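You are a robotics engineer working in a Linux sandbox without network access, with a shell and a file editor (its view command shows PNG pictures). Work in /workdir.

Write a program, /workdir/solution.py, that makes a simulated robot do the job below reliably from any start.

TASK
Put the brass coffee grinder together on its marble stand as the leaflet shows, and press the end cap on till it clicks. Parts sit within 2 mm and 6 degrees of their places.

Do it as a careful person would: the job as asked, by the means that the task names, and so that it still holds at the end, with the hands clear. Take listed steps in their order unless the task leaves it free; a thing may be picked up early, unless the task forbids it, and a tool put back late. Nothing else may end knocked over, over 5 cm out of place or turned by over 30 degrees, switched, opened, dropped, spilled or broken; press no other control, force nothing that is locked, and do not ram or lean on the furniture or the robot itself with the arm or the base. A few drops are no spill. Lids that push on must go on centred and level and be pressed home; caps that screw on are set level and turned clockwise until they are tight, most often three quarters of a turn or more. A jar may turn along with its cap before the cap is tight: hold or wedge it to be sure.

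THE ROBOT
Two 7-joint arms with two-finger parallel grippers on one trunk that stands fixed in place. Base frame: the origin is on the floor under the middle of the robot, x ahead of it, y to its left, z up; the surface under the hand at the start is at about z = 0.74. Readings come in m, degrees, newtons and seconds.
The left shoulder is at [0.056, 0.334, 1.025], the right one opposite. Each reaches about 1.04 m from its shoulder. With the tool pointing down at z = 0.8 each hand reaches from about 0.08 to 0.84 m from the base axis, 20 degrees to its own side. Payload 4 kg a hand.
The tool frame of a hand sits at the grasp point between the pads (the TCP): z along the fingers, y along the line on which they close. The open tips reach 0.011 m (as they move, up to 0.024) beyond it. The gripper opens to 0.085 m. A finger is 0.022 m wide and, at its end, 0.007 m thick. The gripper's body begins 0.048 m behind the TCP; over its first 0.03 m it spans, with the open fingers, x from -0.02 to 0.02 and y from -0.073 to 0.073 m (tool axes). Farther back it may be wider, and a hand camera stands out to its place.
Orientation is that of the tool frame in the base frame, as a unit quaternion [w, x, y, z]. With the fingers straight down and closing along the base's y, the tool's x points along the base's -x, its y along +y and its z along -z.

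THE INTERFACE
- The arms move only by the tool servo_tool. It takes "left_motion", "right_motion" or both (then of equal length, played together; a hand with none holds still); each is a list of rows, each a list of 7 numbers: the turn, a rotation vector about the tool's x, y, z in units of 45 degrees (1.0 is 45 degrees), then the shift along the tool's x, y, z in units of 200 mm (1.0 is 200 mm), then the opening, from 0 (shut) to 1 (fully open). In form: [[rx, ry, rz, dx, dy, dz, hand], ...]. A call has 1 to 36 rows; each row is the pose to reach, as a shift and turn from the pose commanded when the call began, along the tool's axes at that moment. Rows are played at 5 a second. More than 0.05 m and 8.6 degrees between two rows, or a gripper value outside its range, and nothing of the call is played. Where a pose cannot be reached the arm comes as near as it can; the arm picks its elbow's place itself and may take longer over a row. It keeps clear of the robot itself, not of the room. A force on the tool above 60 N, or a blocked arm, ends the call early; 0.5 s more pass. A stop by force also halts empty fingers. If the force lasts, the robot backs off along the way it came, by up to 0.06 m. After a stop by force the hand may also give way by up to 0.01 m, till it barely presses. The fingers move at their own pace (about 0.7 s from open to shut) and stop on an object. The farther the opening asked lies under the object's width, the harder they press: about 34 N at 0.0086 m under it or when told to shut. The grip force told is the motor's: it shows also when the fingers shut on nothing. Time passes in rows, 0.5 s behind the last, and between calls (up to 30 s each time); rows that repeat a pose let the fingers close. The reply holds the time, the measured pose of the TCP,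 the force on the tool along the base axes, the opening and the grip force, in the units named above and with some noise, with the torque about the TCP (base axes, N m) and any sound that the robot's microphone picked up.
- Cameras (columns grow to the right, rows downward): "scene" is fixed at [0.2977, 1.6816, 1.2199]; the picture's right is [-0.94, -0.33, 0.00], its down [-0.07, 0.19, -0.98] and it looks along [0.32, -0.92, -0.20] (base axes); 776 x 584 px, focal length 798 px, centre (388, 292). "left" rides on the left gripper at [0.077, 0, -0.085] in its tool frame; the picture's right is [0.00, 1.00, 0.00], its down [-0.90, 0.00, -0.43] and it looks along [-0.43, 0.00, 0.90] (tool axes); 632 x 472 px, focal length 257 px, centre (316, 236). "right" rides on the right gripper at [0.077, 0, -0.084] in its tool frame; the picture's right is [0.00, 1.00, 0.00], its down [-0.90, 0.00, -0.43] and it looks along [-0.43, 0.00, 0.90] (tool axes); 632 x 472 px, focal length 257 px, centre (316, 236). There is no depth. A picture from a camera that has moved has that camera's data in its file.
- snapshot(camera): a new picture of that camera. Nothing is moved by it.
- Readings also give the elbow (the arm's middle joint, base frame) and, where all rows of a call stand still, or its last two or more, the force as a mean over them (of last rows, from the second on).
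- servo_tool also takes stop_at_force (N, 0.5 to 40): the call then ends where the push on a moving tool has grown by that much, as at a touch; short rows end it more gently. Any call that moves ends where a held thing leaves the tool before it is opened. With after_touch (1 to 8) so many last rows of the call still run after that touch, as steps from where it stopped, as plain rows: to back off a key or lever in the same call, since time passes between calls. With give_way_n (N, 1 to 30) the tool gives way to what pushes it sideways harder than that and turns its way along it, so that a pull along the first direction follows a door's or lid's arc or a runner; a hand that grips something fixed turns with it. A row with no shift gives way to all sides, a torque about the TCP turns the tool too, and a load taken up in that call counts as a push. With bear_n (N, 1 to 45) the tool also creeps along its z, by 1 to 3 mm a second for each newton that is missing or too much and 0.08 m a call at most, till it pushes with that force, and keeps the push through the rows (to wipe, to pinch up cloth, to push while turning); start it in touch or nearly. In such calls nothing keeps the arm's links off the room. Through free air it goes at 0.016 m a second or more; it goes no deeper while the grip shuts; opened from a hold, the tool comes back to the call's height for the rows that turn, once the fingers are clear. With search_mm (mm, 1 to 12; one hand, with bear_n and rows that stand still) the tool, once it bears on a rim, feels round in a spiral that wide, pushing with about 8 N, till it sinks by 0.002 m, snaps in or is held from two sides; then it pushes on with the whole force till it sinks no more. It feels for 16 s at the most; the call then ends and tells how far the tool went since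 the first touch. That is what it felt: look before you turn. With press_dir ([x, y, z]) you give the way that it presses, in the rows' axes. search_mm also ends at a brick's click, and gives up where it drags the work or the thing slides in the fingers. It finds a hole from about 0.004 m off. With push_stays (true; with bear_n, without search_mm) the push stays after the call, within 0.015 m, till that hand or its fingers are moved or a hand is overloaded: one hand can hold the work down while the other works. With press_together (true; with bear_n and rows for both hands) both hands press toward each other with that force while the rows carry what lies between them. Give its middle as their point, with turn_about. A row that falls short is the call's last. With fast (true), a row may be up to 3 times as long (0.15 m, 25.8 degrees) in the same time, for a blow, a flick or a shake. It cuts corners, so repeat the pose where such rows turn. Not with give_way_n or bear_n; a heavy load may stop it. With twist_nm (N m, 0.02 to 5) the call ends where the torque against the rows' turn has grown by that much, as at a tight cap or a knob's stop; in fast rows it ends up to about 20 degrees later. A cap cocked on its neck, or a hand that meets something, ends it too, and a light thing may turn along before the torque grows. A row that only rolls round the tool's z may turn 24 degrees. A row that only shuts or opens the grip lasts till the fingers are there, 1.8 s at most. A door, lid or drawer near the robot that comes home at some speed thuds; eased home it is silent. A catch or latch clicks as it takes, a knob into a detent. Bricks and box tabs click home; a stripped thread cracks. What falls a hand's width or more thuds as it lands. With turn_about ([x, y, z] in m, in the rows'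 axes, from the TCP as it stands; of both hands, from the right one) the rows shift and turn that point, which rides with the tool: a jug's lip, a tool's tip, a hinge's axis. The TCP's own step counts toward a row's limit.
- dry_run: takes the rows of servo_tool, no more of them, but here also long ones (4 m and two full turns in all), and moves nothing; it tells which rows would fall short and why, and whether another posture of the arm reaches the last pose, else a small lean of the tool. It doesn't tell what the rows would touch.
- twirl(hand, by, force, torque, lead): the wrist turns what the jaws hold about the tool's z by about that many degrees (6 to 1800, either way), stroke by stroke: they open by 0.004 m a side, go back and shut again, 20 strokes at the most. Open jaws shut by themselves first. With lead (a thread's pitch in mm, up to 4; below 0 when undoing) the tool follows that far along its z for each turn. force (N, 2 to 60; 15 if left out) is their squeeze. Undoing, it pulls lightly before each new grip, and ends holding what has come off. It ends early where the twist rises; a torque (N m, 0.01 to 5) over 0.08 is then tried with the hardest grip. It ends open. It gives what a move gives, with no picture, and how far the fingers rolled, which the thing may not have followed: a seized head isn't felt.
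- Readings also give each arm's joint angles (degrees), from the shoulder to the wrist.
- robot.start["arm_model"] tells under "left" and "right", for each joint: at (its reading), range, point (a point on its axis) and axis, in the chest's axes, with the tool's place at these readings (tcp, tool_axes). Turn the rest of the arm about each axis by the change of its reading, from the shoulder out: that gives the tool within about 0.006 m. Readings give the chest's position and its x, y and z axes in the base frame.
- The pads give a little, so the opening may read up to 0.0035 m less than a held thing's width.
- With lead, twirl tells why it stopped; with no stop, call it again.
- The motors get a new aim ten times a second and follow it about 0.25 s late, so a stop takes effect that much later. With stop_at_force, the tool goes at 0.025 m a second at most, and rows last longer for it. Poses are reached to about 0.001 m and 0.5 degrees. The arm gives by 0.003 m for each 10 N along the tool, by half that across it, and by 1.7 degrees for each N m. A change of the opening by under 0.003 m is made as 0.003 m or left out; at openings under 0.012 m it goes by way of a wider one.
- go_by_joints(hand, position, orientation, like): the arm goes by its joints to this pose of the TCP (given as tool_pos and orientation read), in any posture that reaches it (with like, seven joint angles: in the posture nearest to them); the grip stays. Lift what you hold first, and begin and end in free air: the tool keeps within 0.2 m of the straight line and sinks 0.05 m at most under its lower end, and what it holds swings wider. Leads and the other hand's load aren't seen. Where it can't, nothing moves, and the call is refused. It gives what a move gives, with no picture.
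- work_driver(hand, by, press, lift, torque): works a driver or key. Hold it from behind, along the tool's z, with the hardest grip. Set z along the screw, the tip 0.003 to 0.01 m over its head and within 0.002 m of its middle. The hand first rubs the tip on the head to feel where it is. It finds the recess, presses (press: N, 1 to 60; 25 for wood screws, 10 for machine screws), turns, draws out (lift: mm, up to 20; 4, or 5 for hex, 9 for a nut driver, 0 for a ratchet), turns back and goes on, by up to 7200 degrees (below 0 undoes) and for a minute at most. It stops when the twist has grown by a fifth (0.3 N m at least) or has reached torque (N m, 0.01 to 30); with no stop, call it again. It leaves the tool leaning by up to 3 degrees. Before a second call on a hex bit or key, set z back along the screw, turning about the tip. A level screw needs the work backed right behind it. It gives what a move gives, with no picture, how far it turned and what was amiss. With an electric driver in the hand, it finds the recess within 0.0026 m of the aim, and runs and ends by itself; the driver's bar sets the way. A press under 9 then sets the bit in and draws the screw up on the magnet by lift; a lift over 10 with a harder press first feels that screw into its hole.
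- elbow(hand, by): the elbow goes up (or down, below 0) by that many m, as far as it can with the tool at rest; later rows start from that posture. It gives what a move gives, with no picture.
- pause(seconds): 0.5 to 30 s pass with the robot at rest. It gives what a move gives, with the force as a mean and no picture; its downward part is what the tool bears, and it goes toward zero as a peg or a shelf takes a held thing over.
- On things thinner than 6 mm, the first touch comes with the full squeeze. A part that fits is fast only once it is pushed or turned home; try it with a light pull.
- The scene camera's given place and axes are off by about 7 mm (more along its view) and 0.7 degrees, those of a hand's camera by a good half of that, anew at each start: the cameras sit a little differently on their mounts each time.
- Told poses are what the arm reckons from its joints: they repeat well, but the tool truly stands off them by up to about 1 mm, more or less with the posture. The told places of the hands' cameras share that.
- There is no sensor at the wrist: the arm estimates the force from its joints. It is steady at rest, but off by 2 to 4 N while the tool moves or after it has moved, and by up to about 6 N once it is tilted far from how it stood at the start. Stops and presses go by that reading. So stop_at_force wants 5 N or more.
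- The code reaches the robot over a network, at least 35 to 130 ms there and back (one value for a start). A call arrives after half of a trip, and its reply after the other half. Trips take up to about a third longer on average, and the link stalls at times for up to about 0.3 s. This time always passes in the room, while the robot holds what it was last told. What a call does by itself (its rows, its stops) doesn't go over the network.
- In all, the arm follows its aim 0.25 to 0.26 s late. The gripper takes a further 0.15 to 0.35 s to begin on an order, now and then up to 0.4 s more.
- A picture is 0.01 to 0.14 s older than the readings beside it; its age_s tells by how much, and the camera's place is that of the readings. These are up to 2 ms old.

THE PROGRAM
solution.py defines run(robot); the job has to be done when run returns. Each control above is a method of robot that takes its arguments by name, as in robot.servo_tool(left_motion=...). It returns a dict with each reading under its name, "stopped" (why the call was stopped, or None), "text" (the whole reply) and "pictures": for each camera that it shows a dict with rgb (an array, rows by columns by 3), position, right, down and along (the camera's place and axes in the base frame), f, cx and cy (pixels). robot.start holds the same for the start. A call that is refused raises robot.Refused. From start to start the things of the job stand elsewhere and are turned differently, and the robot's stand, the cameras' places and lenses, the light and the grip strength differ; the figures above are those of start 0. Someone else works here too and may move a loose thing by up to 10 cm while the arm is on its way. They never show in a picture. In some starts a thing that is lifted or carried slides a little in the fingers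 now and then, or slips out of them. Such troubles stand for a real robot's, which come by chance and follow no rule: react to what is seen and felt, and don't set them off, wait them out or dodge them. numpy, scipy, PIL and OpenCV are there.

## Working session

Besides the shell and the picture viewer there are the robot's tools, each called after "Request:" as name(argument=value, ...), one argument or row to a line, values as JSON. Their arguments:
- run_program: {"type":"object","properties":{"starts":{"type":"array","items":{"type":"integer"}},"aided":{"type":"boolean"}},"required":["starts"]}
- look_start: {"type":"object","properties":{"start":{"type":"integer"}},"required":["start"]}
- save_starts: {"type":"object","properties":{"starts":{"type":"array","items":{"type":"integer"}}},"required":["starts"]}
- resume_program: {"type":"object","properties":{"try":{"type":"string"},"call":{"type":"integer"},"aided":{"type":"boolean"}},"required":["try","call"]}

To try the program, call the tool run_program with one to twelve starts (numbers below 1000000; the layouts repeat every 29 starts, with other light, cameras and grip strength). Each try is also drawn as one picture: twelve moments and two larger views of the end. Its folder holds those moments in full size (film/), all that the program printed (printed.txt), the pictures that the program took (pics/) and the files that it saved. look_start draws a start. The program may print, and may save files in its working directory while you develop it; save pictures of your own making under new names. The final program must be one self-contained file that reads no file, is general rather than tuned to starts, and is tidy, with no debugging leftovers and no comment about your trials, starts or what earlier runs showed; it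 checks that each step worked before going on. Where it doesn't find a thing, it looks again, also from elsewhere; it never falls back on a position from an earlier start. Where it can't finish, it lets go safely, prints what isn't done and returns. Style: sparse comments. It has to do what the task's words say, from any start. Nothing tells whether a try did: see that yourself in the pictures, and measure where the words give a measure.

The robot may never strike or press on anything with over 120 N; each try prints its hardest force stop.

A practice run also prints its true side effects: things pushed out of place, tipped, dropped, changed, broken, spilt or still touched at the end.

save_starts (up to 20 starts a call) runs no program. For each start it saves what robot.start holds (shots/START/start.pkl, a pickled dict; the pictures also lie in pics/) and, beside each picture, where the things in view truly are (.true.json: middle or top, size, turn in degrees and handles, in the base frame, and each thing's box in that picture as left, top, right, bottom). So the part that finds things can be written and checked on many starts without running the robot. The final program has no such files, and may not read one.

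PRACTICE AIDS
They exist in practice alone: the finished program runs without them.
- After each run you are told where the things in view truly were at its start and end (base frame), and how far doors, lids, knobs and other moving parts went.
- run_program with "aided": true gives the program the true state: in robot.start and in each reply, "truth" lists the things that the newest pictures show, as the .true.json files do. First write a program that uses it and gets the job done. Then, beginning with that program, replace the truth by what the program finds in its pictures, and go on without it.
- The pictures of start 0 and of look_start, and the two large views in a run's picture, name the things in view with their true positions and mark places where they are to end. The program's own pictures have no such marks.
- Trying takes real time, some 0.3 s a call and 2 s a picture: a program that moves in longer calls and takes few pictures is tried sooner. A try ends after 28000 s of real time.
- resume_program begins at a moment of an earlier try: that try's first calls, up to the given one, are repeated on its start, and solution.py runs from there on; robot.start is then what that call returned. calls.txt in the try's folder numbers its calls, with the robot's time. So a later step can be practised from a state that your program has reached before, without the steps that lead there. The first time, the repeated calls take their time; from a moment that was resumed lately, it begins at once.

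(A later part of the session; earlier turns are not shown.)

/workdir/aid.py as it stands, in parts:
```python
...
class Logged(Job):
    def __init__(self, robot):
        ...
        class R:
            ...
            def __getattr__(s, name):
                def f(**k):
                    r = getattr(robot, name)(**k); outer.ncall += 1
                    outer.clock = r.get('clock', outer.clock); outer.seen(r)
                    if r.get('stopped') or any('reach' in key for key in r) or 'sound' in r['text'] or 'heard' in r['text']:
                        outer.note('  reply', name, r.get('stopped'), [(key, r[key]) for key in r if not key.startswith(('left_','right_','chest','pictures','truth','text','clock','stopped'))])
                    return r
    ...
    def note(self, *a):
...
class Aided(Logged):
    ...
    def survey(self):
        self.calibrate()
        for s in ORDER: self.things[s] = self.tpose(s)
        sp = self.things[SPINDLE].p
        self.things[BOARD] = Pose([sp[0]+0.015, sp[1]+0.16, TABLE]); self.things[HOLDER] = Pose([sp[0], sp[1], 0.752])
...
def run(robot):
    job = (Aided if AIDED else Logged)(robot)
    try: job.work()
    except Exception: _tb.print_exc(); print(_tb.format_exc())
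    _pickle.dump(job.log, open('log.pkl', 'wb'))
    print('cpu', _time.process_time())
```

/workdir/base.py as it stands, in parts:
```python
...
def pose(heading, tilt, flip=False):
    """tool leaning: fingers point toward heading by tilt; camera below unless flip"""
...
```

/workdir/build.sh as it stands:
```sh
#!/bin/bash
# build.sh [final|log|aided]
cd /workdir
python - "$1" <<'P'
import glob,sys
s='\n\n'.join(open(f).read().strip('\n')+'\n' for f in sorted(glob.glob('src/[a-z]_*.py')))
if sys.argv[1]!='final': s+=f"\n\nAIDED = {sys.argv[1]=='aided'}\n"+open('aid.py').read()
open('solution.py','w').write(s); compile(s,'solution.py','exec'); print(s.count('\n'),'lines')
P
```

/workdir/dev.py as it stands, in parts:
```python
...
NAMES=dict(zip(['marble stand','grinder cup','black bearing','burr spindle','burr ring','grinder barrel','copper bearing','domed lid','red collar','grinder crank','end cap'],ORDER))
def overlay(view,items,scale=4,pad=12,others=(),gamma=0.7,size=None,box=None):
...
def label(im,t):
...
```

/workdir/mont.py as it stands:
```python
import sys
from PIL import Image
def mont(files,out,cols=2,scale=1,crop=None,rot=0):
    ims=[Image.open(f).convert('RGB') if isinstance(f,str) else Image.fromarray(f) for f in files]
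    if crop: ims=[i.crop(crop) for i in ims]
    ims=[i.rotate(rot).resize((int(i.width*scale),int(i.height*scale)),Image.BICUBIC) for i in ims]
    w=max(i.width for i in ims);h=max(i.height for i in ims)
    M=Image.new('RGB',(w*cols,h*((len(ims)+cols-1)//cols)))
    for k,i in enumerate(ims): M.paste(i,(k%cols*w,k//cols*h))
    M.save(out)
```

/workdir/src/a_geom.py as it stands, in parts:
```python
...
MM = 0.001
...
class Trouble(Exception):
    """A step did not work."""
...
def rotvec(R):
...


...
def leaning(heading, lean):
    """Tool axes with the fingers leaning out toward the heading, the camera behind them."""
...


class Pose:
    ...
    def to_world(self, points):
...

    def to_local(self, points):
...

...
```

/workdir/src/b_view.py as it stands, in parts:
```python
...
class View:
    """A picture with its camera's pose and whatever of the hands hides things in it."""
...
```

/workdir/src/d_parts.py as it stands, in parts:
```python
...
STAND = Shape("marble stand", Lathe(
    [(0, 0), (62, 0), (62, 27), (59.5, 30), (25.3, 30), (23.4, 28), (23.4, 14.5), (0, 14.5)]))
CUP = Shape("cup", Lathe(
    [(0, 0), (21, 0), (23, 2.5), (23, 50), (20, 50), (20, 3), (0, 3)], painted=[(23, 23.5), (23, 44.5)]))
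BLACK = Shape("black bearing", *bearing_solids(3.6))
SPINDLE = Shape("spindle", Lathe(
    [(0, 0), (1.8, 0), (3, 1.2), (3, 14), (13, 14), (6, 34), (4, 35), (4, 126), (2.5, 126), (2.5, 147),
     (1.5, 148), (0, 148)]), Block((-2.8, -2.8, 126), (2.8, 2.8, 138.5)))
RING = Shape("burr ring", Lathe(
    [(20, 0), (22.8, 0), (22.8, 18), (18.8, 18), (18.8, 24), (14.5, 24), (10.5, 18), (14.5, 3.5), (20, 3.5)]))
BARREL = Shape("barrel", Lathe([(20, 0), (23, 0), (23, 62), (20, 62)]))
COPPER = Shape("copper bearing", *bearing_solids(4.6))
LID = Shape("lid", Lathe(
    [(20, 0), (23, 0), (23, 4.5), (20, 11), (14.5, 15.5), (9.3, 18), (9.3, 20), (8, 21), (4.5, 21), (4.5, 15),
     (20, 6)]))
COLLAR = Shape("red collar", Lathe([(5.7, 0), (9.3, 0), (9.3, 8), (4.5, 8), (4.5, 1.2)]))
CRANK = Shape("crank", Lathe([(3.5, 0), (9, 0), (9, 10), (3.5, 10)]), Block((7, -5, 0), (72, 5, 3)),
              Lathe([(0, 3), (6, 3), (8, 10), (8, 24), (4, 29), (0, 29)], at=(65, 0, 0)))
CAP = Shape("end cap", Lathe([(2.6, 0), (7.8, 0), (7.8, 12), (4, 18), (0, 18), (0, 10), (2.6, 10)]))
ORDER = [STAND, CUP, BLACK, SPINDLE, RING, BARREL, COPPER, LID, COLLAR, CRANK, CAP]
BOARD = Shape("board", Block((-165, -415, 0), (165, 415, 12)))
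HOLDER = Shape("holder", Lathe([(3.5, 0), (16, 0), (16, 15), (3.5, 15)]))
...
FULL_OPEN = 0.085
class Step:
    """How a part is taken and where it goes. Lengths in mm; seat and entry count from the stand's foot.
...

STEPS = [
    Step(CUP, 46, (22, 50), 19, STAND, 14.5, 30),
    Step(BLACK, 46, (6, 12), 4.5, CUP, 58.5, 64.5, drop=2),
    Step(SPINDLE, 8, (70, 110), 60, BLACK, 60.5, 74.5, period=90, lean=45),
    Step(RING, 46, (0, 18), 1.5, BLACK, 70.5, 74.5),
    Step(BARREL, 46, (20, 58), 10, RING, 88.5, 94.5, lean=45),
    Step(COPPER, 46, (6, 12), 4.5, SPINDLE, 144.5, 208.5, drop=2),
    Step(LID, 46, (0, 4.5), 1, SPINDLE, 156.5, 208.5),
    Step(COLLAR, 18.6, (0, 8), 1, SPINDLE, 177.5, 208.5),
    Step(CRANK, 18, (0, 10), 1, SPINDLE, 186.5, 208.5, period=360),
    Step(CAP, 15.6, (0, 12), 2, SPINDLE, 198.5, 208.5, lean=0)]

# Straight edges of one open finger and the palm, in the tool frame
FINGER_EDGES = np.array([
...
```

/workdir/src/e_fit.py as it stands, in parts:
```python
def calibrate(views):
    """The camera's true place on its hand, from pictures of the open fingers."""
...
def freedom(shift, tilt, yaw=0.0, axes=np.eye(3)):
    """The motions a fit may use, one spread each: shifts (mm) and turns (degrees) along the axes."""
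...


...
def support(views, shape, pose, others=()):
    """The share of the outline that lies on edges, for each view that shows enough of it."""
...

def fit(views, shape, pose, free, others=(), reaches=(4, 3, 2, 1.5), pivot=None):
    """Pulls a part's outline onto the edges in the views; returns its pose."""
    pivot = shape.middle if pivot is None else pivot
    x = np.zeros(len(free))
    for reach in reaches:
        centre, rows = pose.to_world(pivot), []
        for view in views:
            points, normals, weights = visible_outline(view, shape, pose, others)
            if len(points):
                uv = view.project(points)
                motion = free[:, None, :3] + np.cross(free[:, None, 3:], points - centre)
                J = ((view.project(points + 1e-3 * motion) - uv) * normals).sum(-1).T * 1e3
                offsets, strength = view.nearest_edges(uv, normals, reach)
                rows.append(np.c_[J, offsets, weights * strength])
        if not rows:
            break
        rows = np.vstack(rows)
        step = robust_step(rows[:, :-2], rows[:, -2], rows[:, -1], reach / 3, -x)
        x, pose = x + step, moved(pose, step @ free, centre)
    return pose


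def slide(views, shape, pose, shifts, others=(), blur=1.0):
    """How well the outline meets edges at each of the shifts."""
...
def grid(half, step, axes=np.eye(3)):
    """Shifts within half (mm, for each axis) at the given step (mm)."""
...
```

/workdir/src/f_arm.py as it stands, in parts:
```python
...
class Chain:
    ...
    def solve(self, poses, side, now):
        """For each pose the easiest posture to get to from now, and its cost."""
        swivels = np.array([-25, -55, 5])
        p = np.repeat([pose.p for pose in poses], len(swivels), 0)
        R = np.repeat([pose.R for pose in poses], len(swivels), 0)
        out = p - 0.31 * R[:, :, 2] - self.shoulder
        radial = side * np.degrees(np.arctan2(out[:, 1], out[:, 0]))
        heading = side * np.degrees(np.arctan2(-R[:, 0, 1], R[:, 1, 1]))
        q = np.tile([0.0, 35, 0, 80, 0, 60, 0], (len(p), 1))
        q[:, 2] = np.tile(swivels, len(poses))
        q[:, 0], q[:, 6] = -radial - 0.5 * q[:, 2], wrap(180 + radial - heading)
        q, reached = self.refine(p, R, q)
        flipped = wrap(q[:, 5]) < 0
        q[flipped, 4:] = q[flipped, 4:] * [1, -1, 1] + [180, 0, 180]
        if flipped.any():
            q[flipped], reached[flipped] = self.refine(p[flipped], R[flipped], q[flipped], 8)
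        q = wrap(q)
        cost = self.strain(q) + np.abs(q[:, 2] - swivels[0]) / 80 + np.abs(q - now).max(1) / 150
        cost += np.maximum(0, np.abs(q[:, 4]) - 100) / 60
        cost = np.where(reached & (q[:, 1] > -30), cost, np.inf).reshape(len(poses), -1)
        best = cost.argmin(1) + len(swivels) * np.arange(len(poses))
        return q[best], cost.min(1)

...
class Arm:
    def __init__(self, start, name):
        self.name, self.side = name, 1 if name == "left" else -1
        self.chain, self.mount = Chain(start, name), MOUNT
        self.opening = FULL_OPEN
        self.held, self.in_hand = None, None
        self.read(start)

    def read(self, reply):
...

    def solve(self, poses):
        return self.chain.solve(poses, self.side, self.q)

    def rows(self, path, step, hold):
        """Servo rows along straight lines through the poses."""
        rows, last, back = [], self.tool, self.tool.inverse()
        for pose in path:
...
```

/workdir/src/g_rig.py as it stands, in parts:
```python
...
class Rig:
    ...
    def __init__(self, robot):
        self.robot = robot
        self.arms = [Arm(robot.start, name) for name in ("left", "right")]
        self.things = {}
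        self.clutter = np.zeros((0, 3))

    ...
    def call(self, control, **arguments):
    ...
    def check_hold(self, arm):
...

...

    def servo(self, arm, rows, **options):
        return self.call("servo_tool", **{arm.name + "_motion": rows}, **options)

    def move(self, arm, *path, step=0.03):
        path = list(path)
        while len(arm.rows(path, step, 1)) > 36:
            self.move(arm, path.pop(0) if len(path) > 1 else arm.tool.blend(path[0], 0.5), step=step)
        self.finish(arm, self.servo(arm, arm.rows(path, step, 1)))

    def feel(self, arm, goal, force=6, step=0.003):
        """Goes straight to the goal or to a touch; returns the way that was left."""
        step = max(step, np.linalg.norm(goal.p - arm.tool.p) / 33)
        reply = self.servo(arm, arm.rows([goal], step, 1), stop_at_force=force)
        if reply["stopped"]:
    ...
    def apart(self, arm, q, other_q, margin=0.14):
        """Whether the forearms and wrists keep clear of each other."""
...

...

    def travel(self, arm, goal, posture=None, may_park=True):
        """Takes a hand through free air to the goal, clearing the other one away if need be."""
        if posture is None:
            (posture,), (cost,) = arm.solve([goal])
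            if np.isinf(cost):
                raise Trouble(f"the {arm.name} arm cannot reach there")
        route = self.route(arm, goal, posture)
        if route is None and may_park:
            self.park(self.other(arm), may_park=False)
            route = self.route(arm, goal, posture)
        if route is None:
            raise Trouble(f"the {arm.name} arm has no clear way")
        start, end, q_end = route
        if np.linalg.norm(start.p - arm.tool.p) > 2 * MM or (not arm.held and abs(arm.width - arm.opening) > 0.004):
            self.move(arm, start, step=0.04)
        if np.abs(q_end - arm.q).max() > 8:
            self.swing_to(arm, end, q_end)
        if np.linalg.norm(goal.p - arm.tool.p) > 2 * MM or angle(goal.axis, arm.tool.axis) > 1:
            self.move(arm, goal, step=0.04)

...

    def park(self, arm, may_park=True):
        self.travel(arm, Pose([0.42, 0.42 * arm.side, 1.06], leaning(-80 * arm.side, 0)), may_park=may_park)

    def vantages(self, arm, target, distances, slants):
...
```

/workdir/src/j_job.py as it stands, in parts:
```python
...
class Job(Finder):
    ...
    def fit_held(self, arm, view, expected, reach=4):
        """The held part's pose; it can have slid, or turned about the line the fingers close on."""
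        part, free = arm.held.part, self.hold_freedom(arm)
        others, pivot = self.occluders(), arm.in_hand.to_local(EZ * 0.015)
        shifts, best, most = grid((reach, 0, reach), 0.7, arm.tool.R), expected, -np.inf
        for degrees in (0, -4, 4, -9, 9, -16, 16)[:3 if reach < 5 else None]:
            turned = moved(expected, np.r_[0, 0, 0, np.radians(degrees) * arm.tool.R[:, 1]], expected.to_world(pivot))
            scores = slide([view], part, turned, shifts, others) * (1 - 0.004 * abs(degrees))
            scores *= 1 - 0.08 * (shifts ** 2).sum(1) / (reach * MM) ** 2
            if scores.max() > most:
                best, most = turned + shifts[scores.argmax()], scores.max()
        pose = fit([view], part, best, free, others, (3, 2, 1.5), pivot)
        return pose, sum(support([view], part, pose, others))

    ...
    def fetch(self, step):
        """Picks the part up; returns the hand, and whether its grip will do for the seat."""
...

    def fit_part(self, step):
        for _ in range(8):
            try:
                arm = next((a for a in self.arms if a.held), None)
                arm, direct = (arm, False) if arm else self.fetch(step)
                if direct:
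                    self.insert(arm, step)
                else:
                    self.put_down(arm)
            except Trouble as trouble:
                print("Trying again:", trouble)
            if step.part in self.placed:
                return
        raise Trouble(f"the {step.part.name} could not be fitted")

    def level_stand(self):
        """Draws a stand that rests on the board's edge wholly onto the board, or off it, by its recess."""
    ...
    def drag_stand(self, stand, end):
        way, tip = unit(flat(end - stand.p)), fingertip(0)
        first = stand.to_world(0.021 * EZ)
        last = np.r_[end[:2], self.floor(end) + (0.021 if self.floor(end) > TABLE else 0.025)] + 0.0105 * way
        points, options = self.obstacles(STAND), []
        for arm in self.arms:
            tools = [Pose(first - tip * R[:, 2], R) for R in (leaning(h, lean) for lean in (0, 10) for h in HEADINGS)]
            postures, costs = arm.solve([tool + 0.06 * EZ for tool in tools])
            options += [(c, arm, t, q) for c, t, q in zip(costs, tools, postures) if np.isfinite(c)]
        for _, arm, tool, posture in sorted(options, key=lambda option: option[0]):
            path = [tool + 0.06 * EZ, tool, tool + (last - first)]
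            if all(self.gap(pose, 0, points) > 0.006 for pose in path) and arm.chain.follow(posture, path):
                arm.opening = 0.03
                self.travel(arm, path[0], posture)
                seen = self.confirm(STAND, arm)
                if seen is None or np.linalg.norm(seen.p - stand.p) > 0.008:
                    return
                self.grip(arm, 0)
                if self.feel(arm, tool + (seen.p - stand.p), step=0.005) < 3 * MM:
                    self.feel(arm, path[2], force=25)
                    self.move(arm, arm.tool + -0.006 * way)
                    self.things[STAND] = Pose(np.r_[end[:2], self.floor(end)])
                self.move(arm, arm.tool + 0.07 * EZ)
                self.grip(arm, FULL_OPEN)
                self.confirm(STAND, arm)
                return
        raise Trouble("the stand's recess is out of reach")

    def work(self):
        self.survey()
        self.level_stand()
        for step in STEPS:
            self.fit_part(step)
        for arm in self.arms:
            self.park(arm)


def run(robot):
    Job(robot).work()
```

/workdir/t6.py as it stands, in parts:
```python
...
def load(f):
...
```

View /workdir/runs/009_start20/film.png

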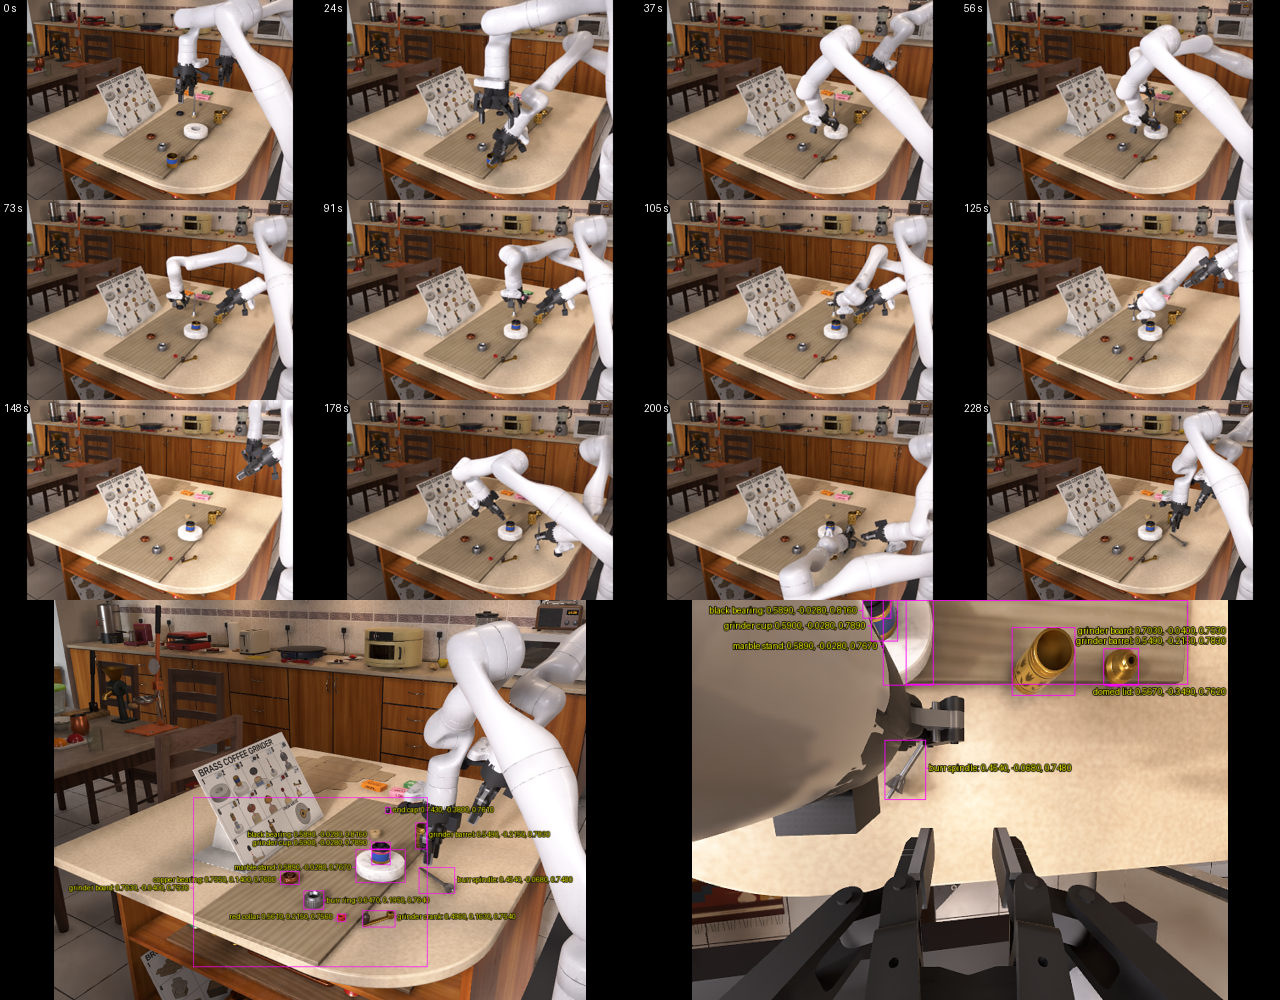

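```bash
cd /workdir; cat >> dev.py <<'E'
SHAPES={s.name:s for s in ORDER+[BOARD,HOLDER]}
def logof(run): 
    f=glob.glob(f'/workdir/runs/{run:03d}_*/log.pkl')[0]; return pickle.load(open(f,'rb'))
def viewof(l):
    rgb=cv2.imdecode(l['png'],1)
    return View(dict(rgb=rgb,f=l['f'],cx=316,cy=236),Pose(*l['cam']),[(Pose(p,R),w) for p,R,w in l['hands']])
def itemsof(l):
    it={SHAPES[n]:Pose(*p) for n,p in l['things'].items()}
    for a,n,p,R in l['held']: it[SHAPES[n]]=Pose(*l['hands'][a=='right'][:2])@Pose(p,R)
    return it
def listing(log):
    for l in log: print(l['n'],l['arm'],l['tag'],[(h[1],(h[2]*1000).round(1),np.degrees(h[3][:,2]).round(1)) for h in l['held']])
E
python - <<'E'
from dev import *
log=logof(9); listing(log[:22])
for l in log[:22]:
    for a,n,p,R in l['held']:
        t=[x for k,x in l['truth'].items() if NAMES.get(k) is SHAPES[n]]
        if t:
            tool=Pose(*l['hands'][a=='right'][:2]); print(l['n'],n,'truth mid in tool',tool.to_local(np.array(t[0]['centre']))*1000,'est',Pose(p,R).to_world(SHAPES[n].middle)*1000,'tool',tool.p*1000,t[0]['tilt'])
E
sed -n 1,55p runs/009_start20/calls.txt | cut -c1-150
```

```text
4 right ['fit_part', 'fetch', 'confirm'] []
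9 right ['fetch', 'take', 'measure_hold'] [('cup', array([17.4,  0. , 40.7]), array([-28.7,  -0.2, -49.6]))]
16 right ['fit_part', 'insert', 'measure_hold'] [('cup', array([16.5,  0.1, 42. ]), array([-28. ,  -0.1, -50. ]))]
19 right ['insert', 'align', 'compare'] [('cup', array([15.3,  0.1, 43.9]), array([-28.5,  -0.2, -49.7]))]
20 left ['insert', 'align', 'compare'] [('cup', array([15.3,  0.1, 43.9]), array([-28.5,  -0.2, -49.7]))]
22 right ['insert', 'align', 'compare'] [('cup', array([17.9,  0.1, 41.7]), array([-29.4,  -0.2, -49.2]))]
23 left ['insert', 'align', 'compare'] [('cup', array([17.9,  0.1, 41.7]), array([-29.4,  -0.2, -49.2]))]
27 right ['fit_part', 'insert', 'let_go'] []
31 right ['fit_part', 'fetch', 'confirm'] []
36 right ['fetch', 'take', 'measure_hold'] [('black bearing', array([11.3,  0. , 27.2]), array([-28.6,   0.2, -49.6]))]
42 right ['fit_part', 'insert', 'measure_hold'] [('black bearing', array([ 9.4, -0. , 29.8]), array([-29.3,   0.2, -49.3]))]
45 right ['insert', 'align', 'compare'] [('black bearing', array([ 9.4, -0. , 29.8]), array([-29.3,   0.2, -49.2]))]
46 left ['insert', 'align', 'compare'] [('black bearing', array([ 9.4, -0. , 29.8]), array([-29.3,   0.2, -49.2]))]
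48 right ['insert', 'align', 'compare'] [('black bearing', array([ 9.4, -0. , 26. ]), array([-29.5,   0.2, -49.1]))]
49 left ['insert', 'align', 'compare'] [('black bearing', array([ 9.4, -0. , 26. ]), array([-29.5,   0.2, -49.1]))]
53 right ['fit_part', 'insert', 'let_go'] []
57 right ['fit_part', 'fetch', 'confirm'] []
62 right ['fetch', 'take', 'measure_hold'] [('spindle', array([69.3,  0. , 49.6]), array([-49.5,  -0.1, -28.8]))]
69 right ['fit_part', 'put_down', 'measure_hold'] [('spindle', array([69.1,  0.2, 50.1]), array([-50.1,  -0.5, -27.9]))]
73 right ['fit_part', 'put_down', 'let_go'] []
77 left ['fit_part', 'fetch', 'confirm'] []
84 right ['fit_part', 'fetch', 'confirm'] []
9 cup truth mid in tool [ 4.54  0.64 19.09] est [ 4.88 -0.11 19.01] tool [527.4 248.7 835.8] 0
16 cup truth mid in tool [ 5.16 -0.18 19.03] est [ 4.27  0.07 20.18] tool [567.1 -57.7 851.1] 1
19 cup truth mid in tool [ 5.01 -0.08 19.58] est [ 2.87  0.04 22.2 ] tool [563.7 -57.8 834.5] 1
20 cup truth mid in tool [ 5.01 -0.08 19.58] est [ 2.87  0.04 22.2 ] tool [563.7 -57.8 834.5] 1
22 cup truth mid in tool [ 4.54  0.26 18.85] est [ 5.11  0.03 20.27] tool [566.2 -58.3 833.5] 1
23 cup truth mid in tool [ 4.54  0.26 18.85] est [ 5.11  0.03 20.27] tool [566.2 -58.3 833.5] 1
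36 black bearing truth mid in tool [ 6.59  0.48 20.44] est [ 7.31  0.03 20.25] tool [ 754.3 -215.8  821. ] 0
42 black bearing truth mid in tool [ 7.05  0.24 20.52] est [ 5.33 -0.   22.92] tool [570.5 -51.6 870.2] 1
45 black bearing truth mid in tool [ 6.66  0.65 20.95] est [ 5.29  0.01 22.97] tool [569.9 -50.4 853.4] 1
46 black bearing truth mid in tool [ 6.66  0.65 20.95] est [ 5.29  0.01 22.97] tool [569.9 -50.4 853.4] 1
48 black bearing truth mid in tool [ 6.6   0.28 21.1 ] est [ 5.27 -0.01 19.11] tool [571.4 -54.1 850.5] 1
49 black bearing truth mid in tool [ 6.6   0.28 21.1 ] est [ 5.27 -0.01 19.11] tool [571.4 -54.1 850.5] 1
62 spindle truth mid in tool [ 5.29 -0.29 12.39] est [ 5.28 -0.11 12.4 ] tool [ 664.5 -229.1  837.8] 0
69 spindle truth mid in tool [ 5.42 -0.24 12.71] est [ 4.45 -0.46 14.11] tool [ 733.2 -112.8  877.9] 1
1 13.2 s go_by_joints
2 14.7 s servo_tool
3 18.7 s go_by_joints
4 18.8 s snapshot
5 20.0 s servo_tool
6 21.9 s servo_tool
7 24.1 s servo_tool
8 25.5 s servo_tool
9 25.6 s snapshot
10 27.3 s servo_tool
11 30.3 s go_by_joints
12 32.5 s servo_tool
13 34.7 s servo_tool
14 36.8 s go_by_joints
15 38.8 s servo_tool
16 38.9 s snapshot
17 40.0 s servo_tool
18 41.4 s servo_tool
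19 41.5 s snapshot
20 41.8 s snapshot
21 42.9 s servo_tool
22 43.0 s snapshot
23 43.3 s snapshot
24 46.6 s servo_tool
25 48.2 s servo_tool
26 49.8 s servo_tool
27 49.9 s snapshot
28 51.7 s servo_tool
29 55.8 s go_by_joints
30 57.0 s servo_tool
31 57.0 s snapshot
32 58.3 s servo_tool
33 60.1 s servo_tool
34 62.3 s servo_tool
35 63.7 s servo_tool
36 63.8 s snapshot
37 65.5 s servo_tool
38 73.1 s go_by_joints
39 74.4 s servo_tool
40 76.8 s go_by_joints
41 77.7 s servo_tool
42 77.8 s snapshot
43 79.1 s servo_tool
44 80.5 s servo_tool
45 80.5 s snapshot
46 80.8 s snapshot
47 81.9 s servo_tool
48 82.0 s snapshot
49 82.3 s snapshot
50 84.4 s servo_tool
51 86.0 s servo_tool
52 88.4 s servo_tool
53 88.5 s snapshot
54 91.2 s servo_tool
55 94.1 s go_by_joints
```

```bash
cd /workdir; cat > t10.py <<'E'
from dev import *
log=logof(int(sys.argv[1])); ns=list(map(int,sys.argv[2].split(',')))
ims=[]
for l in log:
    if l['n'] in ns:
        v=viewof(l); it=itemsof(l)
        names=[h[1] for h in l['held']]+l['placed'][-int(sys.argv[3]) if len(sys.argv)>3 else -1:]
        if len(names)>1 and 'marble stand' in names and 'cup' in l['placed']: names.remove('marble stand')
        others=[(s,p) for s,p in it.items() if s is not BOARD]
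        items=[]
        for n in names:
            sh=SHAPES[n]; p=it[sh]; o=[x for x in others if x[0] is not sh]
            g=grid((4,4,3),0.7); p=p+g[(slide([v],sh,p,g,o)*(1-2000*(g**2).sum(1))).argmax()]
            p2=fit([v],sh,p,freedom(2,1,5*(sh in (SPINDLE,CRANK))),o); items.append((sh,p2)); print(l['n'],n,(p2.p-it[sh].p)*1000,p2.tilt,support([v],sh,p2,o))
        ims.append(label(overlay(v,items,size=520,others=others),f"{l['n']} {l['arm']}"))
mont(ims,'/tmp/a.png',3)
E
python t10.py 9 16,22,23,42,48,49
```

```text
16 cup [ 1.05 -0.03 -0.83] 0.4425011893631164 [np.float64(0.5221004377455566)]
16 marble stand [0.07 0.01 0.75] 0.30914258256866434 [np.float64(0.6023711941310486)]
22 cup [0.72 0.07 0.32] 0.6086197825413167 [np.float64(0.5983708723705189)]
22 marble stand [ 0.32 -0.22  0.19] 0.47002666819934047 [np.float64(0.6320879150022466)]
23 cup [-0.55 -2.45  2.05] 0.23543910632935353 [np.float64(0.5735224667896294)]
23 marble stand [ 0.21 -1.74  1.09] 0.266553318122909 [np.float64(0.6575737234793837)]
42 black bearing [ 0.04 -0.04 -0.01] 0.5296776252445214 [np.float64(0.471488420907754)]
42 cup [-0.2  -0.76 -3.79] 1.3130598956459016 [np.float64(0.6411804435216584)]
48 black bearing [ 0.05 -0.2  -2.7 ] 0.3949043094402014 [np.float64(0.41321630156789574)]
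48 cup [ 0.12 -0.85 -3.47] 0.9616262546428167 [np.float64(0.5816462342880836)]
49 black bearing [ 2.39  0.69 -2.12] 0.10459924265652201 [np.float64(0.3992673226192999)]
49 cup [ 2.84 -0.4  -3.14] 0.20518453129886022 [np.float64(0.56130888139778)]
```

View /tmp/a.png

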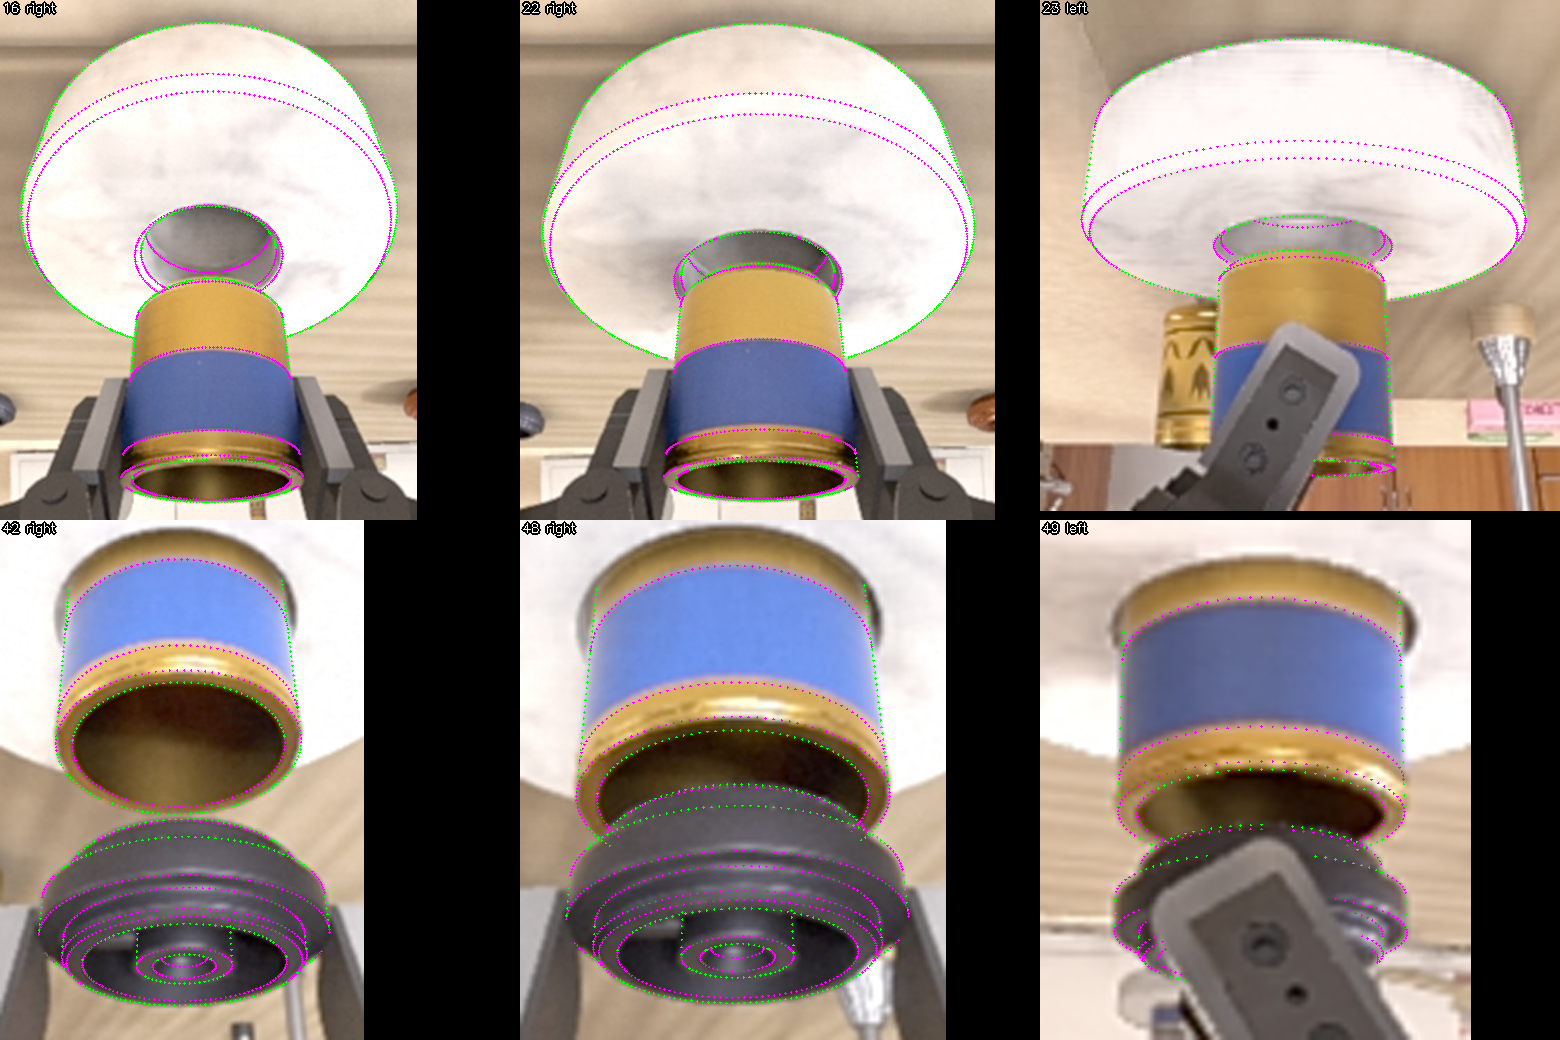

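```bash
cd /workdir; python - <<'E'
def sub(f,a,b,n=1):
    s=open(f).read(); assert a in s,(f,a); open(f,'w').write(s.replace(a,b) if n==0 else s.replace(a,b,n))
f='src/d_parts.py'
sub(f,"(23.4, 14.5), (0, 14.5)","(23.4, 12), (0, 12)")
s=open(f).read(); a=s.index('STEPS = ['); b=s.index('# Straight edges')
s=s[:a]+'''STEPS = [
    Step(CUP, 46, (24, 50), 20, STAND, 12, 30),
    Step(BLACK, 46, (6, 12), 4.5, CUP, 56, 62, drop=2),
    Step(SPINDLE, 8, (70, 110), 60, BLACK, 58, 72, period=90, lean=45),
    Step(RING, 46, (0, 18), 1.5, BLACK, 68, 72),
    Step(BARREL, 46, (20, 58), 10, RING, 86, 92, lean=45),
    Step(COPPER, 46, (6, 12), 4.5, SPINDLE, 142, 206, drop=2),
    Step(LID, 46, (0, 4.5), 1, SPINDLE, 154, 206, lean=10),
    Step(COLLAR, 18.6, (0, 8), 1, SPINDLE, 175, 206),
    Step(CRANK, 18, (0, 10), 1, SPINDLE, 184, 206, period=360),
    Step(CAP, 15.6, (0, 12), 2, SPINDLE, 196, 206, lean=0)]

'''+s[b:]
open(f,'w').write(s)
f='src/f_arm.py'
sub(f,"        cost += np.maximum(0, np.abs(q[:, 4]) - 100) / 60\n","        cost += np.maximum(0, np.abs(q[:, 4]) - 70) / 60 + (q[:, 6] > 60)\n")
sub(f,'''    def solve(self, poses):
        return self.chain.solve(poses, self.side, self.q)
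''','''    def solve(self, poses):
        """Postures and costs; reaching over to the other arm's side of the work costs more."""
        postures, costs = self.chain.solve(poses, self.side, self.q)
        back = np.array([pose.to_world(np.array([0.04, 0, -0.2]))[1] for pose in poses])
        return postures, costs + np.maximum(0, 0.03 - self.side * (back - self.middle)) / 0.06
''')
sub(f,"        self.opening = FULL_OPEN\n","        self.opening, self.middle = FULL_OPEN, 0.0\n")
f='src/g_rig.py'
sub(f,'''    def servo(self, arm, rows, **options):
        return self.call("servo_tool", **{arm.name + "_motion": rows}, **options)
''','''    def servo(self, arm, rows, **options):
        motion, other = {arm.name + "_motion": rows}, self.other(arm)
        if np.any(np.array(rows)[:, :6]) and not self.apart(arm, arm.q, other.q, 0.3) and not self.parking:
            text = self.robot.dry_run(**motion)["text"]
            if "other arm" in text:
                self.note(text)
                self.park(other)
        reply = self.call("servo_tool", **motion, **options)
        if any("out of reach" in key for key in reply):
            self.check_hold(arm)
            raise Trouble(f"the {arm.name} arm fell short")
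        return reply
''')
sub(f,"        self.things = {}\n","        self.things, self.parking = {}, False\n")
sub(f,"def travel(self, arm, goal, posture=None, may_park=True):","def travel(self, arm, goal, posture=None):")
sub(f,'''        if route is None and may_park:
            self.park(self.other(arm), may_park=False)''','''        if route is None and not self.parking:
            self.park(self.other(arm))''')
sub(f,'''    def park(self, arm, may_park=True):
        self.travel(arm, Pose([0.42, 0.42 * arm.side, 1.06], leaning(-80 * arm.side, 0)), may_park=may_park)
''','''    def park(self, arm):
        self.parking = True
        try:
            self.travel(arm, Pose([0.42, 0.42 * arm.side, 1.06], leaning(-80 * arm.side, 0)))
        finally:
            self.parking = False
''')
f='src/e_fit.py'
sub(f,'''def fit(views, shape, pose, free, others=(), reaches=(4, 3, 2, 1.5), pivot=None):
    """Pulls a part's outline onto the edges in the views; returns its pose."""
    pivot = shape.middle if pivot is None else pivot
    x = np.zeros(len(free))
''','''def fit(views, shape, pose, free, others=(), reaches=(4, 3, 2, 1.5), pivot=None, prior=None):
    """Pulls a part's outline onto the edges in the views; returns its pose."""
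    pivot, prior = shape.middle if pivot is None else pivot, prior or pose
    off = np.r_[pose.to_world(pivot) - prior.to_world(pivot), rotvec(pose.R @ prior.R.T)]
    x = np.linalg.lstsq(free.T, off, rcond=None)[0]
''')
f='src/j_job.py'
sub(f,"(3, 2, 1.5), pivot)","(3, 2, 1.5), pivot, expected)")
sub(f,"scores *= 1 - 0.08 * (shifts ** 2).sum(1) / (reach * MM) ** 2","scores *= 1 - 0.03 * np.linalg.norm(shifts, axis=1) / MM")
sub(f,"        self.level_stand()\n","        for arm in self.arms:\n            arm.middle = self.things[STAND].p[1]\n        self.level_stand()\n")
sub(f,'''                arm = next((a for a in self.arms if a.held), None)
                arm, direct = (arm, False) if arm else self.fetch(step)
''','''                arm = next((a for a in self.arms if a.held), None)
                arm, direct = (arm, attempt % 3 < 2) if arm else self.fetch(step)
''')
sub(f,"        for _ in range(8):\n            try","        for attempt in range(8):\n            try")
f='aid.py'
sub(f,"        self.calibrate()\n","        self.calibrate()\n        for a in self.arms: self.park(a)\n")
sub(f,"    def fit_part(self, step):\n","    def call(self, *a, **k):\n        self.nc = getattr(self, 'nc', 0) + 1\n        if self.errors > 3: raise KeyboardInterrupt\n        return super().call(*a, **k)\n    errors = 0\n    def fit_part(self, step):\n")
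sub(f,"except Exception: _tb.print_exc(); print(_tb.format_exc())","except BaseException: print(_tb.format_exc())")
sub(f,"def run(robot):\n","_init = Trouble.__init__\ndef _count(s, *a):\n    Logged.errors += 1; _init(s, *a)\nTrouble.__init__ = _count\ndef run(robot):\n")
E
./build.sh aided
```

```text
1373 lines
```

Request:
run_program(
  starts=[20],
  aided=true,
)

```text
start 20: the program ran to its end; ended at 306 s after 412 calls; force stops 0; side effects: hm spindle is still touched; picture: runs/010_start20/film.png
truly, at the start (base frame, m): marble stand middle [0.572, -0.058, 0.767], turned -64.0 degrees; grinder cup middle [0.532, 0.252, 0.777], turned 127.0 degrees; black bearing middle [0.755, -0.22, 0.76], turned 103.0 degrees; burr spindle middle [0.67, -0.235, 0.827], turned -90.0 degrees; burr ring middle [0.638, 0.163, 0.764], turned 125.0 degrees; grinder barrel middle [0.525, -0.244, 0.783], turned -23.0 degrees; copper bearing middle [0.744, 0.104, 0.76], turned 50.0 degrees; domed lid middle [0.538, -0.378, 0.762], turned -66.0 degrees; red collar middle [0.553, 0.186, 0.756], turned -107.0 degrees; grinder crank middle [0.496, 0.163, 0.754], turned 61.0 degrees; end cap middle [0.713, -0.415, 0.761], turned -81.0 degrees; grinder board middle [0.685, -0.075, 0.753], turned -90.0 degrees
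truly, at the end (base frame, m): marble stand middle [0.572, -0.058, 0.767], turned -64.0 degrees; grinder cup middle [0.572, -0.059, 0.789], turned 114.0 degrees; black bearing middle [0.572, -0.061, 0.849], turned 148.0 degrees; burr spindle middle [0.572, -0.061, 0.923], turned -91.0 degrees; burr ring middle [0.638, 0.163, 0.764], turned 125.0 degrees; grinder barrel middle [0.525, -0.244, 0.783], turned -23.0 degrees; copper bearing middle [0.744, 0.104, 0.76], turned 50.0 degrees; domed lid middle [0.538, -0.378, 0.762], turned -66.0 degrees; red collar middle [0.553, 0.186, 0.756], turned -107.0 degrees; grinder crank middle [0.496, 0.163, 0.754], turned 61.0 degrees; end cap middle [0.713, -0.415, 0.761], turned -81.0 degrees; grinder board middle [0.685, -0.075, 0.753], turned -90.0 degrees; grinder leaflet middle [0.989, -0.044, 0.873], turned -86.0 degrees; lunch carrier board middle [0.86, -0.05, 0.532], turned 180.0 degrees
truly, parts that move: brown mailer left lid wing turns from 90 (shut) to 0 (open) degrees: 0 at the start, 0 to 0 on the way, 0 at the end
run None [('every row is in reach', '')]
[396 296s]   reply dry_run None [('every row is in reach', '')]
[398 297s]   cmp guide [572.06 -63.05 822.4 ] held-guide [0.08 4.33 8.27] axis [-0.15 -0.02] scores 0.22 0.47
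[399 297s]   cmp guide [574.57 -57.11 822.12] held-guide [-0.59 -3.32 11.42] axis [0.25 1.38] scores 0.26 0.52
[399 297s] align [ 0.28 -1.27  2.85] 0.8125466814776758
[400 297s]   reply dry_run None [('every row is in reach', '')]
[402 298s]   cmp guide [571.92 -62.95 821.68] held-guide [-0.44  3.93  6.37] axis [ 0.28 -0.41] scores 0.24 0.48
[403 298s]   cmp guide [574.73 -57.09 822.2 ] held-guide [-0.88 -1.61  8.64] axis [0.64 0.27] scores 0.27 0.51
[403 298s] align [-0.29 -0.16  0.51] 0.30692123566949436
[404 298s]   reply dry_run None [('every row is in reach', '')]
[405 302s]   reply servo_tool stopped in row 10 (right hand): the force on the tool changed by as much as was asked; the commanded pose now lies on the row's line, as far along as the tool got [("right joints allow a turn about the tool's z of", [130.0, -320.0])]
[406 303s] left 9.013958118934728 [-0.5  0.9  0.6]
[407 303s]   reply dry_run None [('every row is in reach', '')]
[410 304s]   reply dry_run None [('every row is in reach', '')]
Trying again: the spindle does not go down on its seat
[412 306s]   reply dry_run None [('every row is in reach', '')]
Traceback (most recent call last):
  File "solution.py", line 1370, in run
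    try: job.work()
         ~~~~~~~~^^
  File "solution.py", line 1280, in work
    self.fit_part(step)
    ~~~~~~~~~~~~~^^^^^^
  File "solution.py", line 1339, in fit_part
    super().fit_part(step)
    ~~~~~~~~~~~~~~~~^^^^^^
  File "solution.py", line 1222, in fit_part
    self.put_down(arm)
    ~~~~~~~~~~~~~^^^^^
  File "solution.py", line 1188, in put_down
    self.travel(arm, (pose + 0.04 * EZ) @ arm.in_hand.inverse(), postures[0])
    ~~~~~~~~~~~^^^^^^^^^^^^^^^^^^^^^^^^^^^^^^^^^^^^^^^^^^^^^^^^^^^^^^^^^^^^^^
  File "solution.py", line 804, in travel
    self.move(arm, start, step=0.04)
    ~~~~~~~~~^^^^^^^^^^^^^^^^^^^^^^^
  File "solution.py", line 704, in move
    self.finish(arm, self.servo(arm, arm.rows(path, step, 1)))
                     ~~~~~~~~~~^^^^^^^^^^^^^^^^^^^^^^^^^^^^^^
  File "solution.py", line 694, in servo
    reply = self.call("servo_tool", **motion, **options)
  File "solution.py", line 1334, in call
    if self.errors > 3: raise KeyboardInterrupt
                        ^^^^^^^^^^^^^^^^^^^^^^^
KeyboardInterrupt

cpu 26.050249182
```

```bash
cd /workdir; sed -i "s/if r.get('stopped') or any('reach' in key for key in r)/if r.get('stopped') or any('reach' in key and 'every row' not in key for key in r)/" aid.py; grep -v dry_run runs/010_start20/printed.txt | cut -c1-260 | head -52; python -c "
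from dev import *
log=logof(10); print([(l['n'],l['arm'],l['tag'][-1]) for l in log[:36]])"
```

```text
[2 25s] ===== cup
[2 25s] plan cup left True 30.000000000198483 [-28.7   42.56 -25.    96.39 -17.04  50.08 -69.31]
[21 47s]   cmp guide [571.69 -59.88 783.24] held-guide [0.13 2.3  5.64] axis [-0.05 -0.65] scores 0.62 0.52
[22 47s]   cmp guide [572.13 -58.08 781.85] held-guide [-0.07  1.94  5.  ] axis [0.39 1.15] scores 0.52 0.54
[22 47s] align [ 0.04  1.98 -1.68] 0.7968170629625663
[25 48s]   cmp guide [571.43 -59.94 783.11] held-guide [ 0.24 -1.15  7.39] axis [-0.24 -0.3 ] scores 0.63 0.50
[26 48s]   cmp guide [572.08 -57.99 781.8 ] held-guide [ 0.21 -0.52  7.02] axis [0.09 0.37] scores 0.52 0.56
[26 48s] align [ 0.35 -0.75  0.21] 0.27304010645783244
[29 50s]   cmp guide [571.37 -59.77 783.02] held-guide [-0.35 -0.43  7.02] axis [-0.06 -0.25] scores 0.63 0.51
[30 50s]   cmp guide [572.17 -58.09 781.94] held-guide [-0.27  0.38  6.65] axis [-0.08  0.32] scores 0.51 0.55
[30 50s] align [-0.2   0.13 -0.17] 0.12514785008389331
[32 54s] left 0.5542029881996405 [ 0.4  0.3 -2.3]
[36 57s] released cup expected [571.74 -58.37 764.  ] truth {'name': 'grinder cup', 'centre': [0.572, -0.058, 0.789], 'size': [0.046, 0.046, 0.05], 'yaw': 113.0, 'tilt': 0, 'foot_top_z': [0.764, 0.814]} stand [0.572, -0.058, 0.767]
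[36 57s] ===== black bearing
[36 57s] plan black bearing right True 30.000000000198483 [-12.55  70.99 -25.    33.16  -6.49  79.69 -85.21]
[58 82s]   cmp guide [571.69 -57.34 813.91] held-guide [ 1.21 -1.91  7.61] axis [-0.15  0.61] scores 0.53 0.47
[59 82s]   cmp guide [571.24 -60.73 813.76] held-guide [ 1.54 -2.25  9.2 ] axis [-0.02  0.22] scores 0.55 0.40
[59 82s] align [ 1.45 -2.14  1.4 ] 0.45408788911024334
[62 84s]   cmp guide [571.23 -56.79 813.27] held-guide [ 1.17 -0.93  7.58] axis [-0.41  0.04] scores 0.54 0.47
[63 84s]   cmp guide [571.23 -60.73 813.74] held-guide [ 0.77 -0.45  8.09] axis [-0.1  -0.39] scores 0.55 0.39
[63 84s] align [ 0.87 -0.64  0.83] 0.25468299019313173
[66 85s]   cmp guide [571.52 -57.02 813.54] held-guide [ 0.65 -0.13  6.54] axis [-0.59  0.22] scores 0.53 0.49
[67 85s]   cmp guide [571.22 -60.76 813.75] held-guide [0.13 0.42 6.88] axis [ 0.27 -0.8 ] scores 0.55 0.39
[67 85s] align [ 0.28  0.22 -0.29] 0.39011997789551767
[70 87s]   cmp guide [571.14 -56.74 812.99] held-guide [ 0.32 -0.41  6.94] axis [-0.32  0.84] scores 0.52 0.48
[71 87s]   cmp guide [571.22 -60.85 813.8 ] held-guide [-0.53  0.4   6.95] axis [ 0.76 -0.24] scores 0.56 0.37
[71 87s] align [-0.26  0.14 -0.05] 0.4523756888478624
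[73 89s] left 0.6874838397427396 [0.6 0.5 0. ]
[77 93s] released black bearing expected [572.23 -57.77 808.  ] truth {'name': 'black bearing', 'centre': [0.572, -0.057, 0.816], 'size': [0.046, 0.046, 0.016], 'yaw': 149.0, 'tilt': 0, 'foot_top_z': [0.808, 0.824]} stand [0.572, -0.058, 0.767]
[77 93s] ===== spindle
[77 93s] plan spindle right True 60.00000000006615 [-30.71  69.53 -25.    54.25 -33.21  81.85 -61.13]
[96 112s]   cmp guide [572.24 -55.82 823.67] held-guide [-1.08 -1.57  7.33] axis [ 0.17 -0.4 ] scores 0.41 0.50
[97 112s]   cmp guide [570.32 -59.8  823.47] held-guide [-1.38 -2.89  7.88] axis [ 0.36 -0.26] scores 0.45 0.66
[97 112s] align [-1.06 -2.42  0.6 ] 0.46026631028338033
[100 114s]   cmp guide [572.34 -56.27 824.04] held-guide [0.17 0.84 6.71] axis [-0.17 -0.19] scores 0.42 0.51
[101 114s]   cmp guide [570.37 -59.79 823.49] held-guide [-0.16 -0.29  7.35] axis [-0. -0.] scores 0.46 0.68
[101 114s] align [0.2  0.2  0.03] 0.23567851061469378
[103 117s]   reply servo_tool stopped in row 10 (right hand): the force on the tool changed by as much as was asked; the commanded pose now lies on the row's line, as far along as the tool got [("right joints allow a turn about the tool's z of", [130.0, -320.0
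[104 118s] left 7.21784092356254 [0.3 1.2 0.9]
[110 121s]   cmp guide [572.19 -63.18 822.45] held-guide [0.27 5.39 9.16] axis [0.14 0.38] scores 0.18 0.44
[111 121s]   cmp guide [574.79 -56.12 822.21] held-guide [-2.71 -0.7   9.8 ] axis [ 0.26 -1.88] scores 0.27 0.57
[111 121s] align [-2.71 -0.7   2.8 ] 1.8943968727127798
[114 122s]   cmp guide [572.93 -61.72 821.61] held-guide [2.76 4.17 7.47] axis [-0.3   2.08] scores 0.24 0.43
[115 122s]   cmp guide [575.15 -56.06 822.24] held-guide [1.81 1.51 8.19] axis [0.26 0.59] scores 0.24 0.52
[115 122s] align [2.85 2.83 0.83] 0.5774721289479766
[118 124s]   cmp guide [572.27 -62.28 821.97] held-guide [-0.28  2.55  6.12] axis [0.15 1.76] scores 0.21 0.46
[119 124s]   cmp guide [574.81 -56.15 822.32] held-guide [-0.41 -0.2   7.45] axis [ 0.31 -0.09] scores 0.26 0.50
[119 124s] align [-0.2   0.48 -0.22] 0.28881010766165166
[122 126s]   cmp guide [572.17 -56.61 825.88] held-guide [ 0.41 -4.56  1.83] axis [-0.37  1.5 ] scores 0.21 0.44
[123 126s]   cmp guide [574.75 -56.13 822.19] held-guide [-0.18 -0.98  6.96] axis [-0.11 -0.75] scores 0.26 0.50
[123 126s] align [ 0.26 -1.18 -2.61] 0.6017360570815248
[127 130s]   reply servo_tool stopped in row 10 (right hand): the force on the tool changed by as much as was asked; the commanded pose now lies on the row's line, as far along as the tool got [("right joints allow a turn about the tool's z of", [130.0, -320.0
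[(5, 'left', 'confirm'), (10, 'left', 'measure_hold'), (16, 'left', 'measure_hold'), (21, 'left', 'compare'), (22, 'right', 'compare'), (25, 'left', 'compare'), (26, 'right', 'compare'), (29, 'left', 'compare'), (30, 'right', 'compare'), (36, 'left', 'let_go'), (41, 'right', 'confirm'), (46, 'right', 'measure_hold'), (53, 'right', 'measure_hold'), (58, 'right', 'compare'), (59, 'left', 'compare'), (62, 'right', 'compare'), (63, 'left', 'compare'), (66, 'right', 'compare'), (67, 'left', 'compare'), (70, 'right', 'compare'), (71, 'left', 'compare'), (77, 'right', 'let_go'), (82, 'right', 'confirm'), (87, 'right', 'measure_hold'), (91, 'right', 'measure_hold'), (96, 'right', 'compare'), (97, 'left', 'compare'), (100, 'right', 'compare'), (101, 'left', 'compare'), (107, 'right', 'measure_hold'), (110, 'right', 'compare'), (111, 'left', 'compare'), (114, 'right', 'compare'), (115, 'left', 'compare'), (118, 'right', 'compare'), (119, 'left', 'compare')]
```

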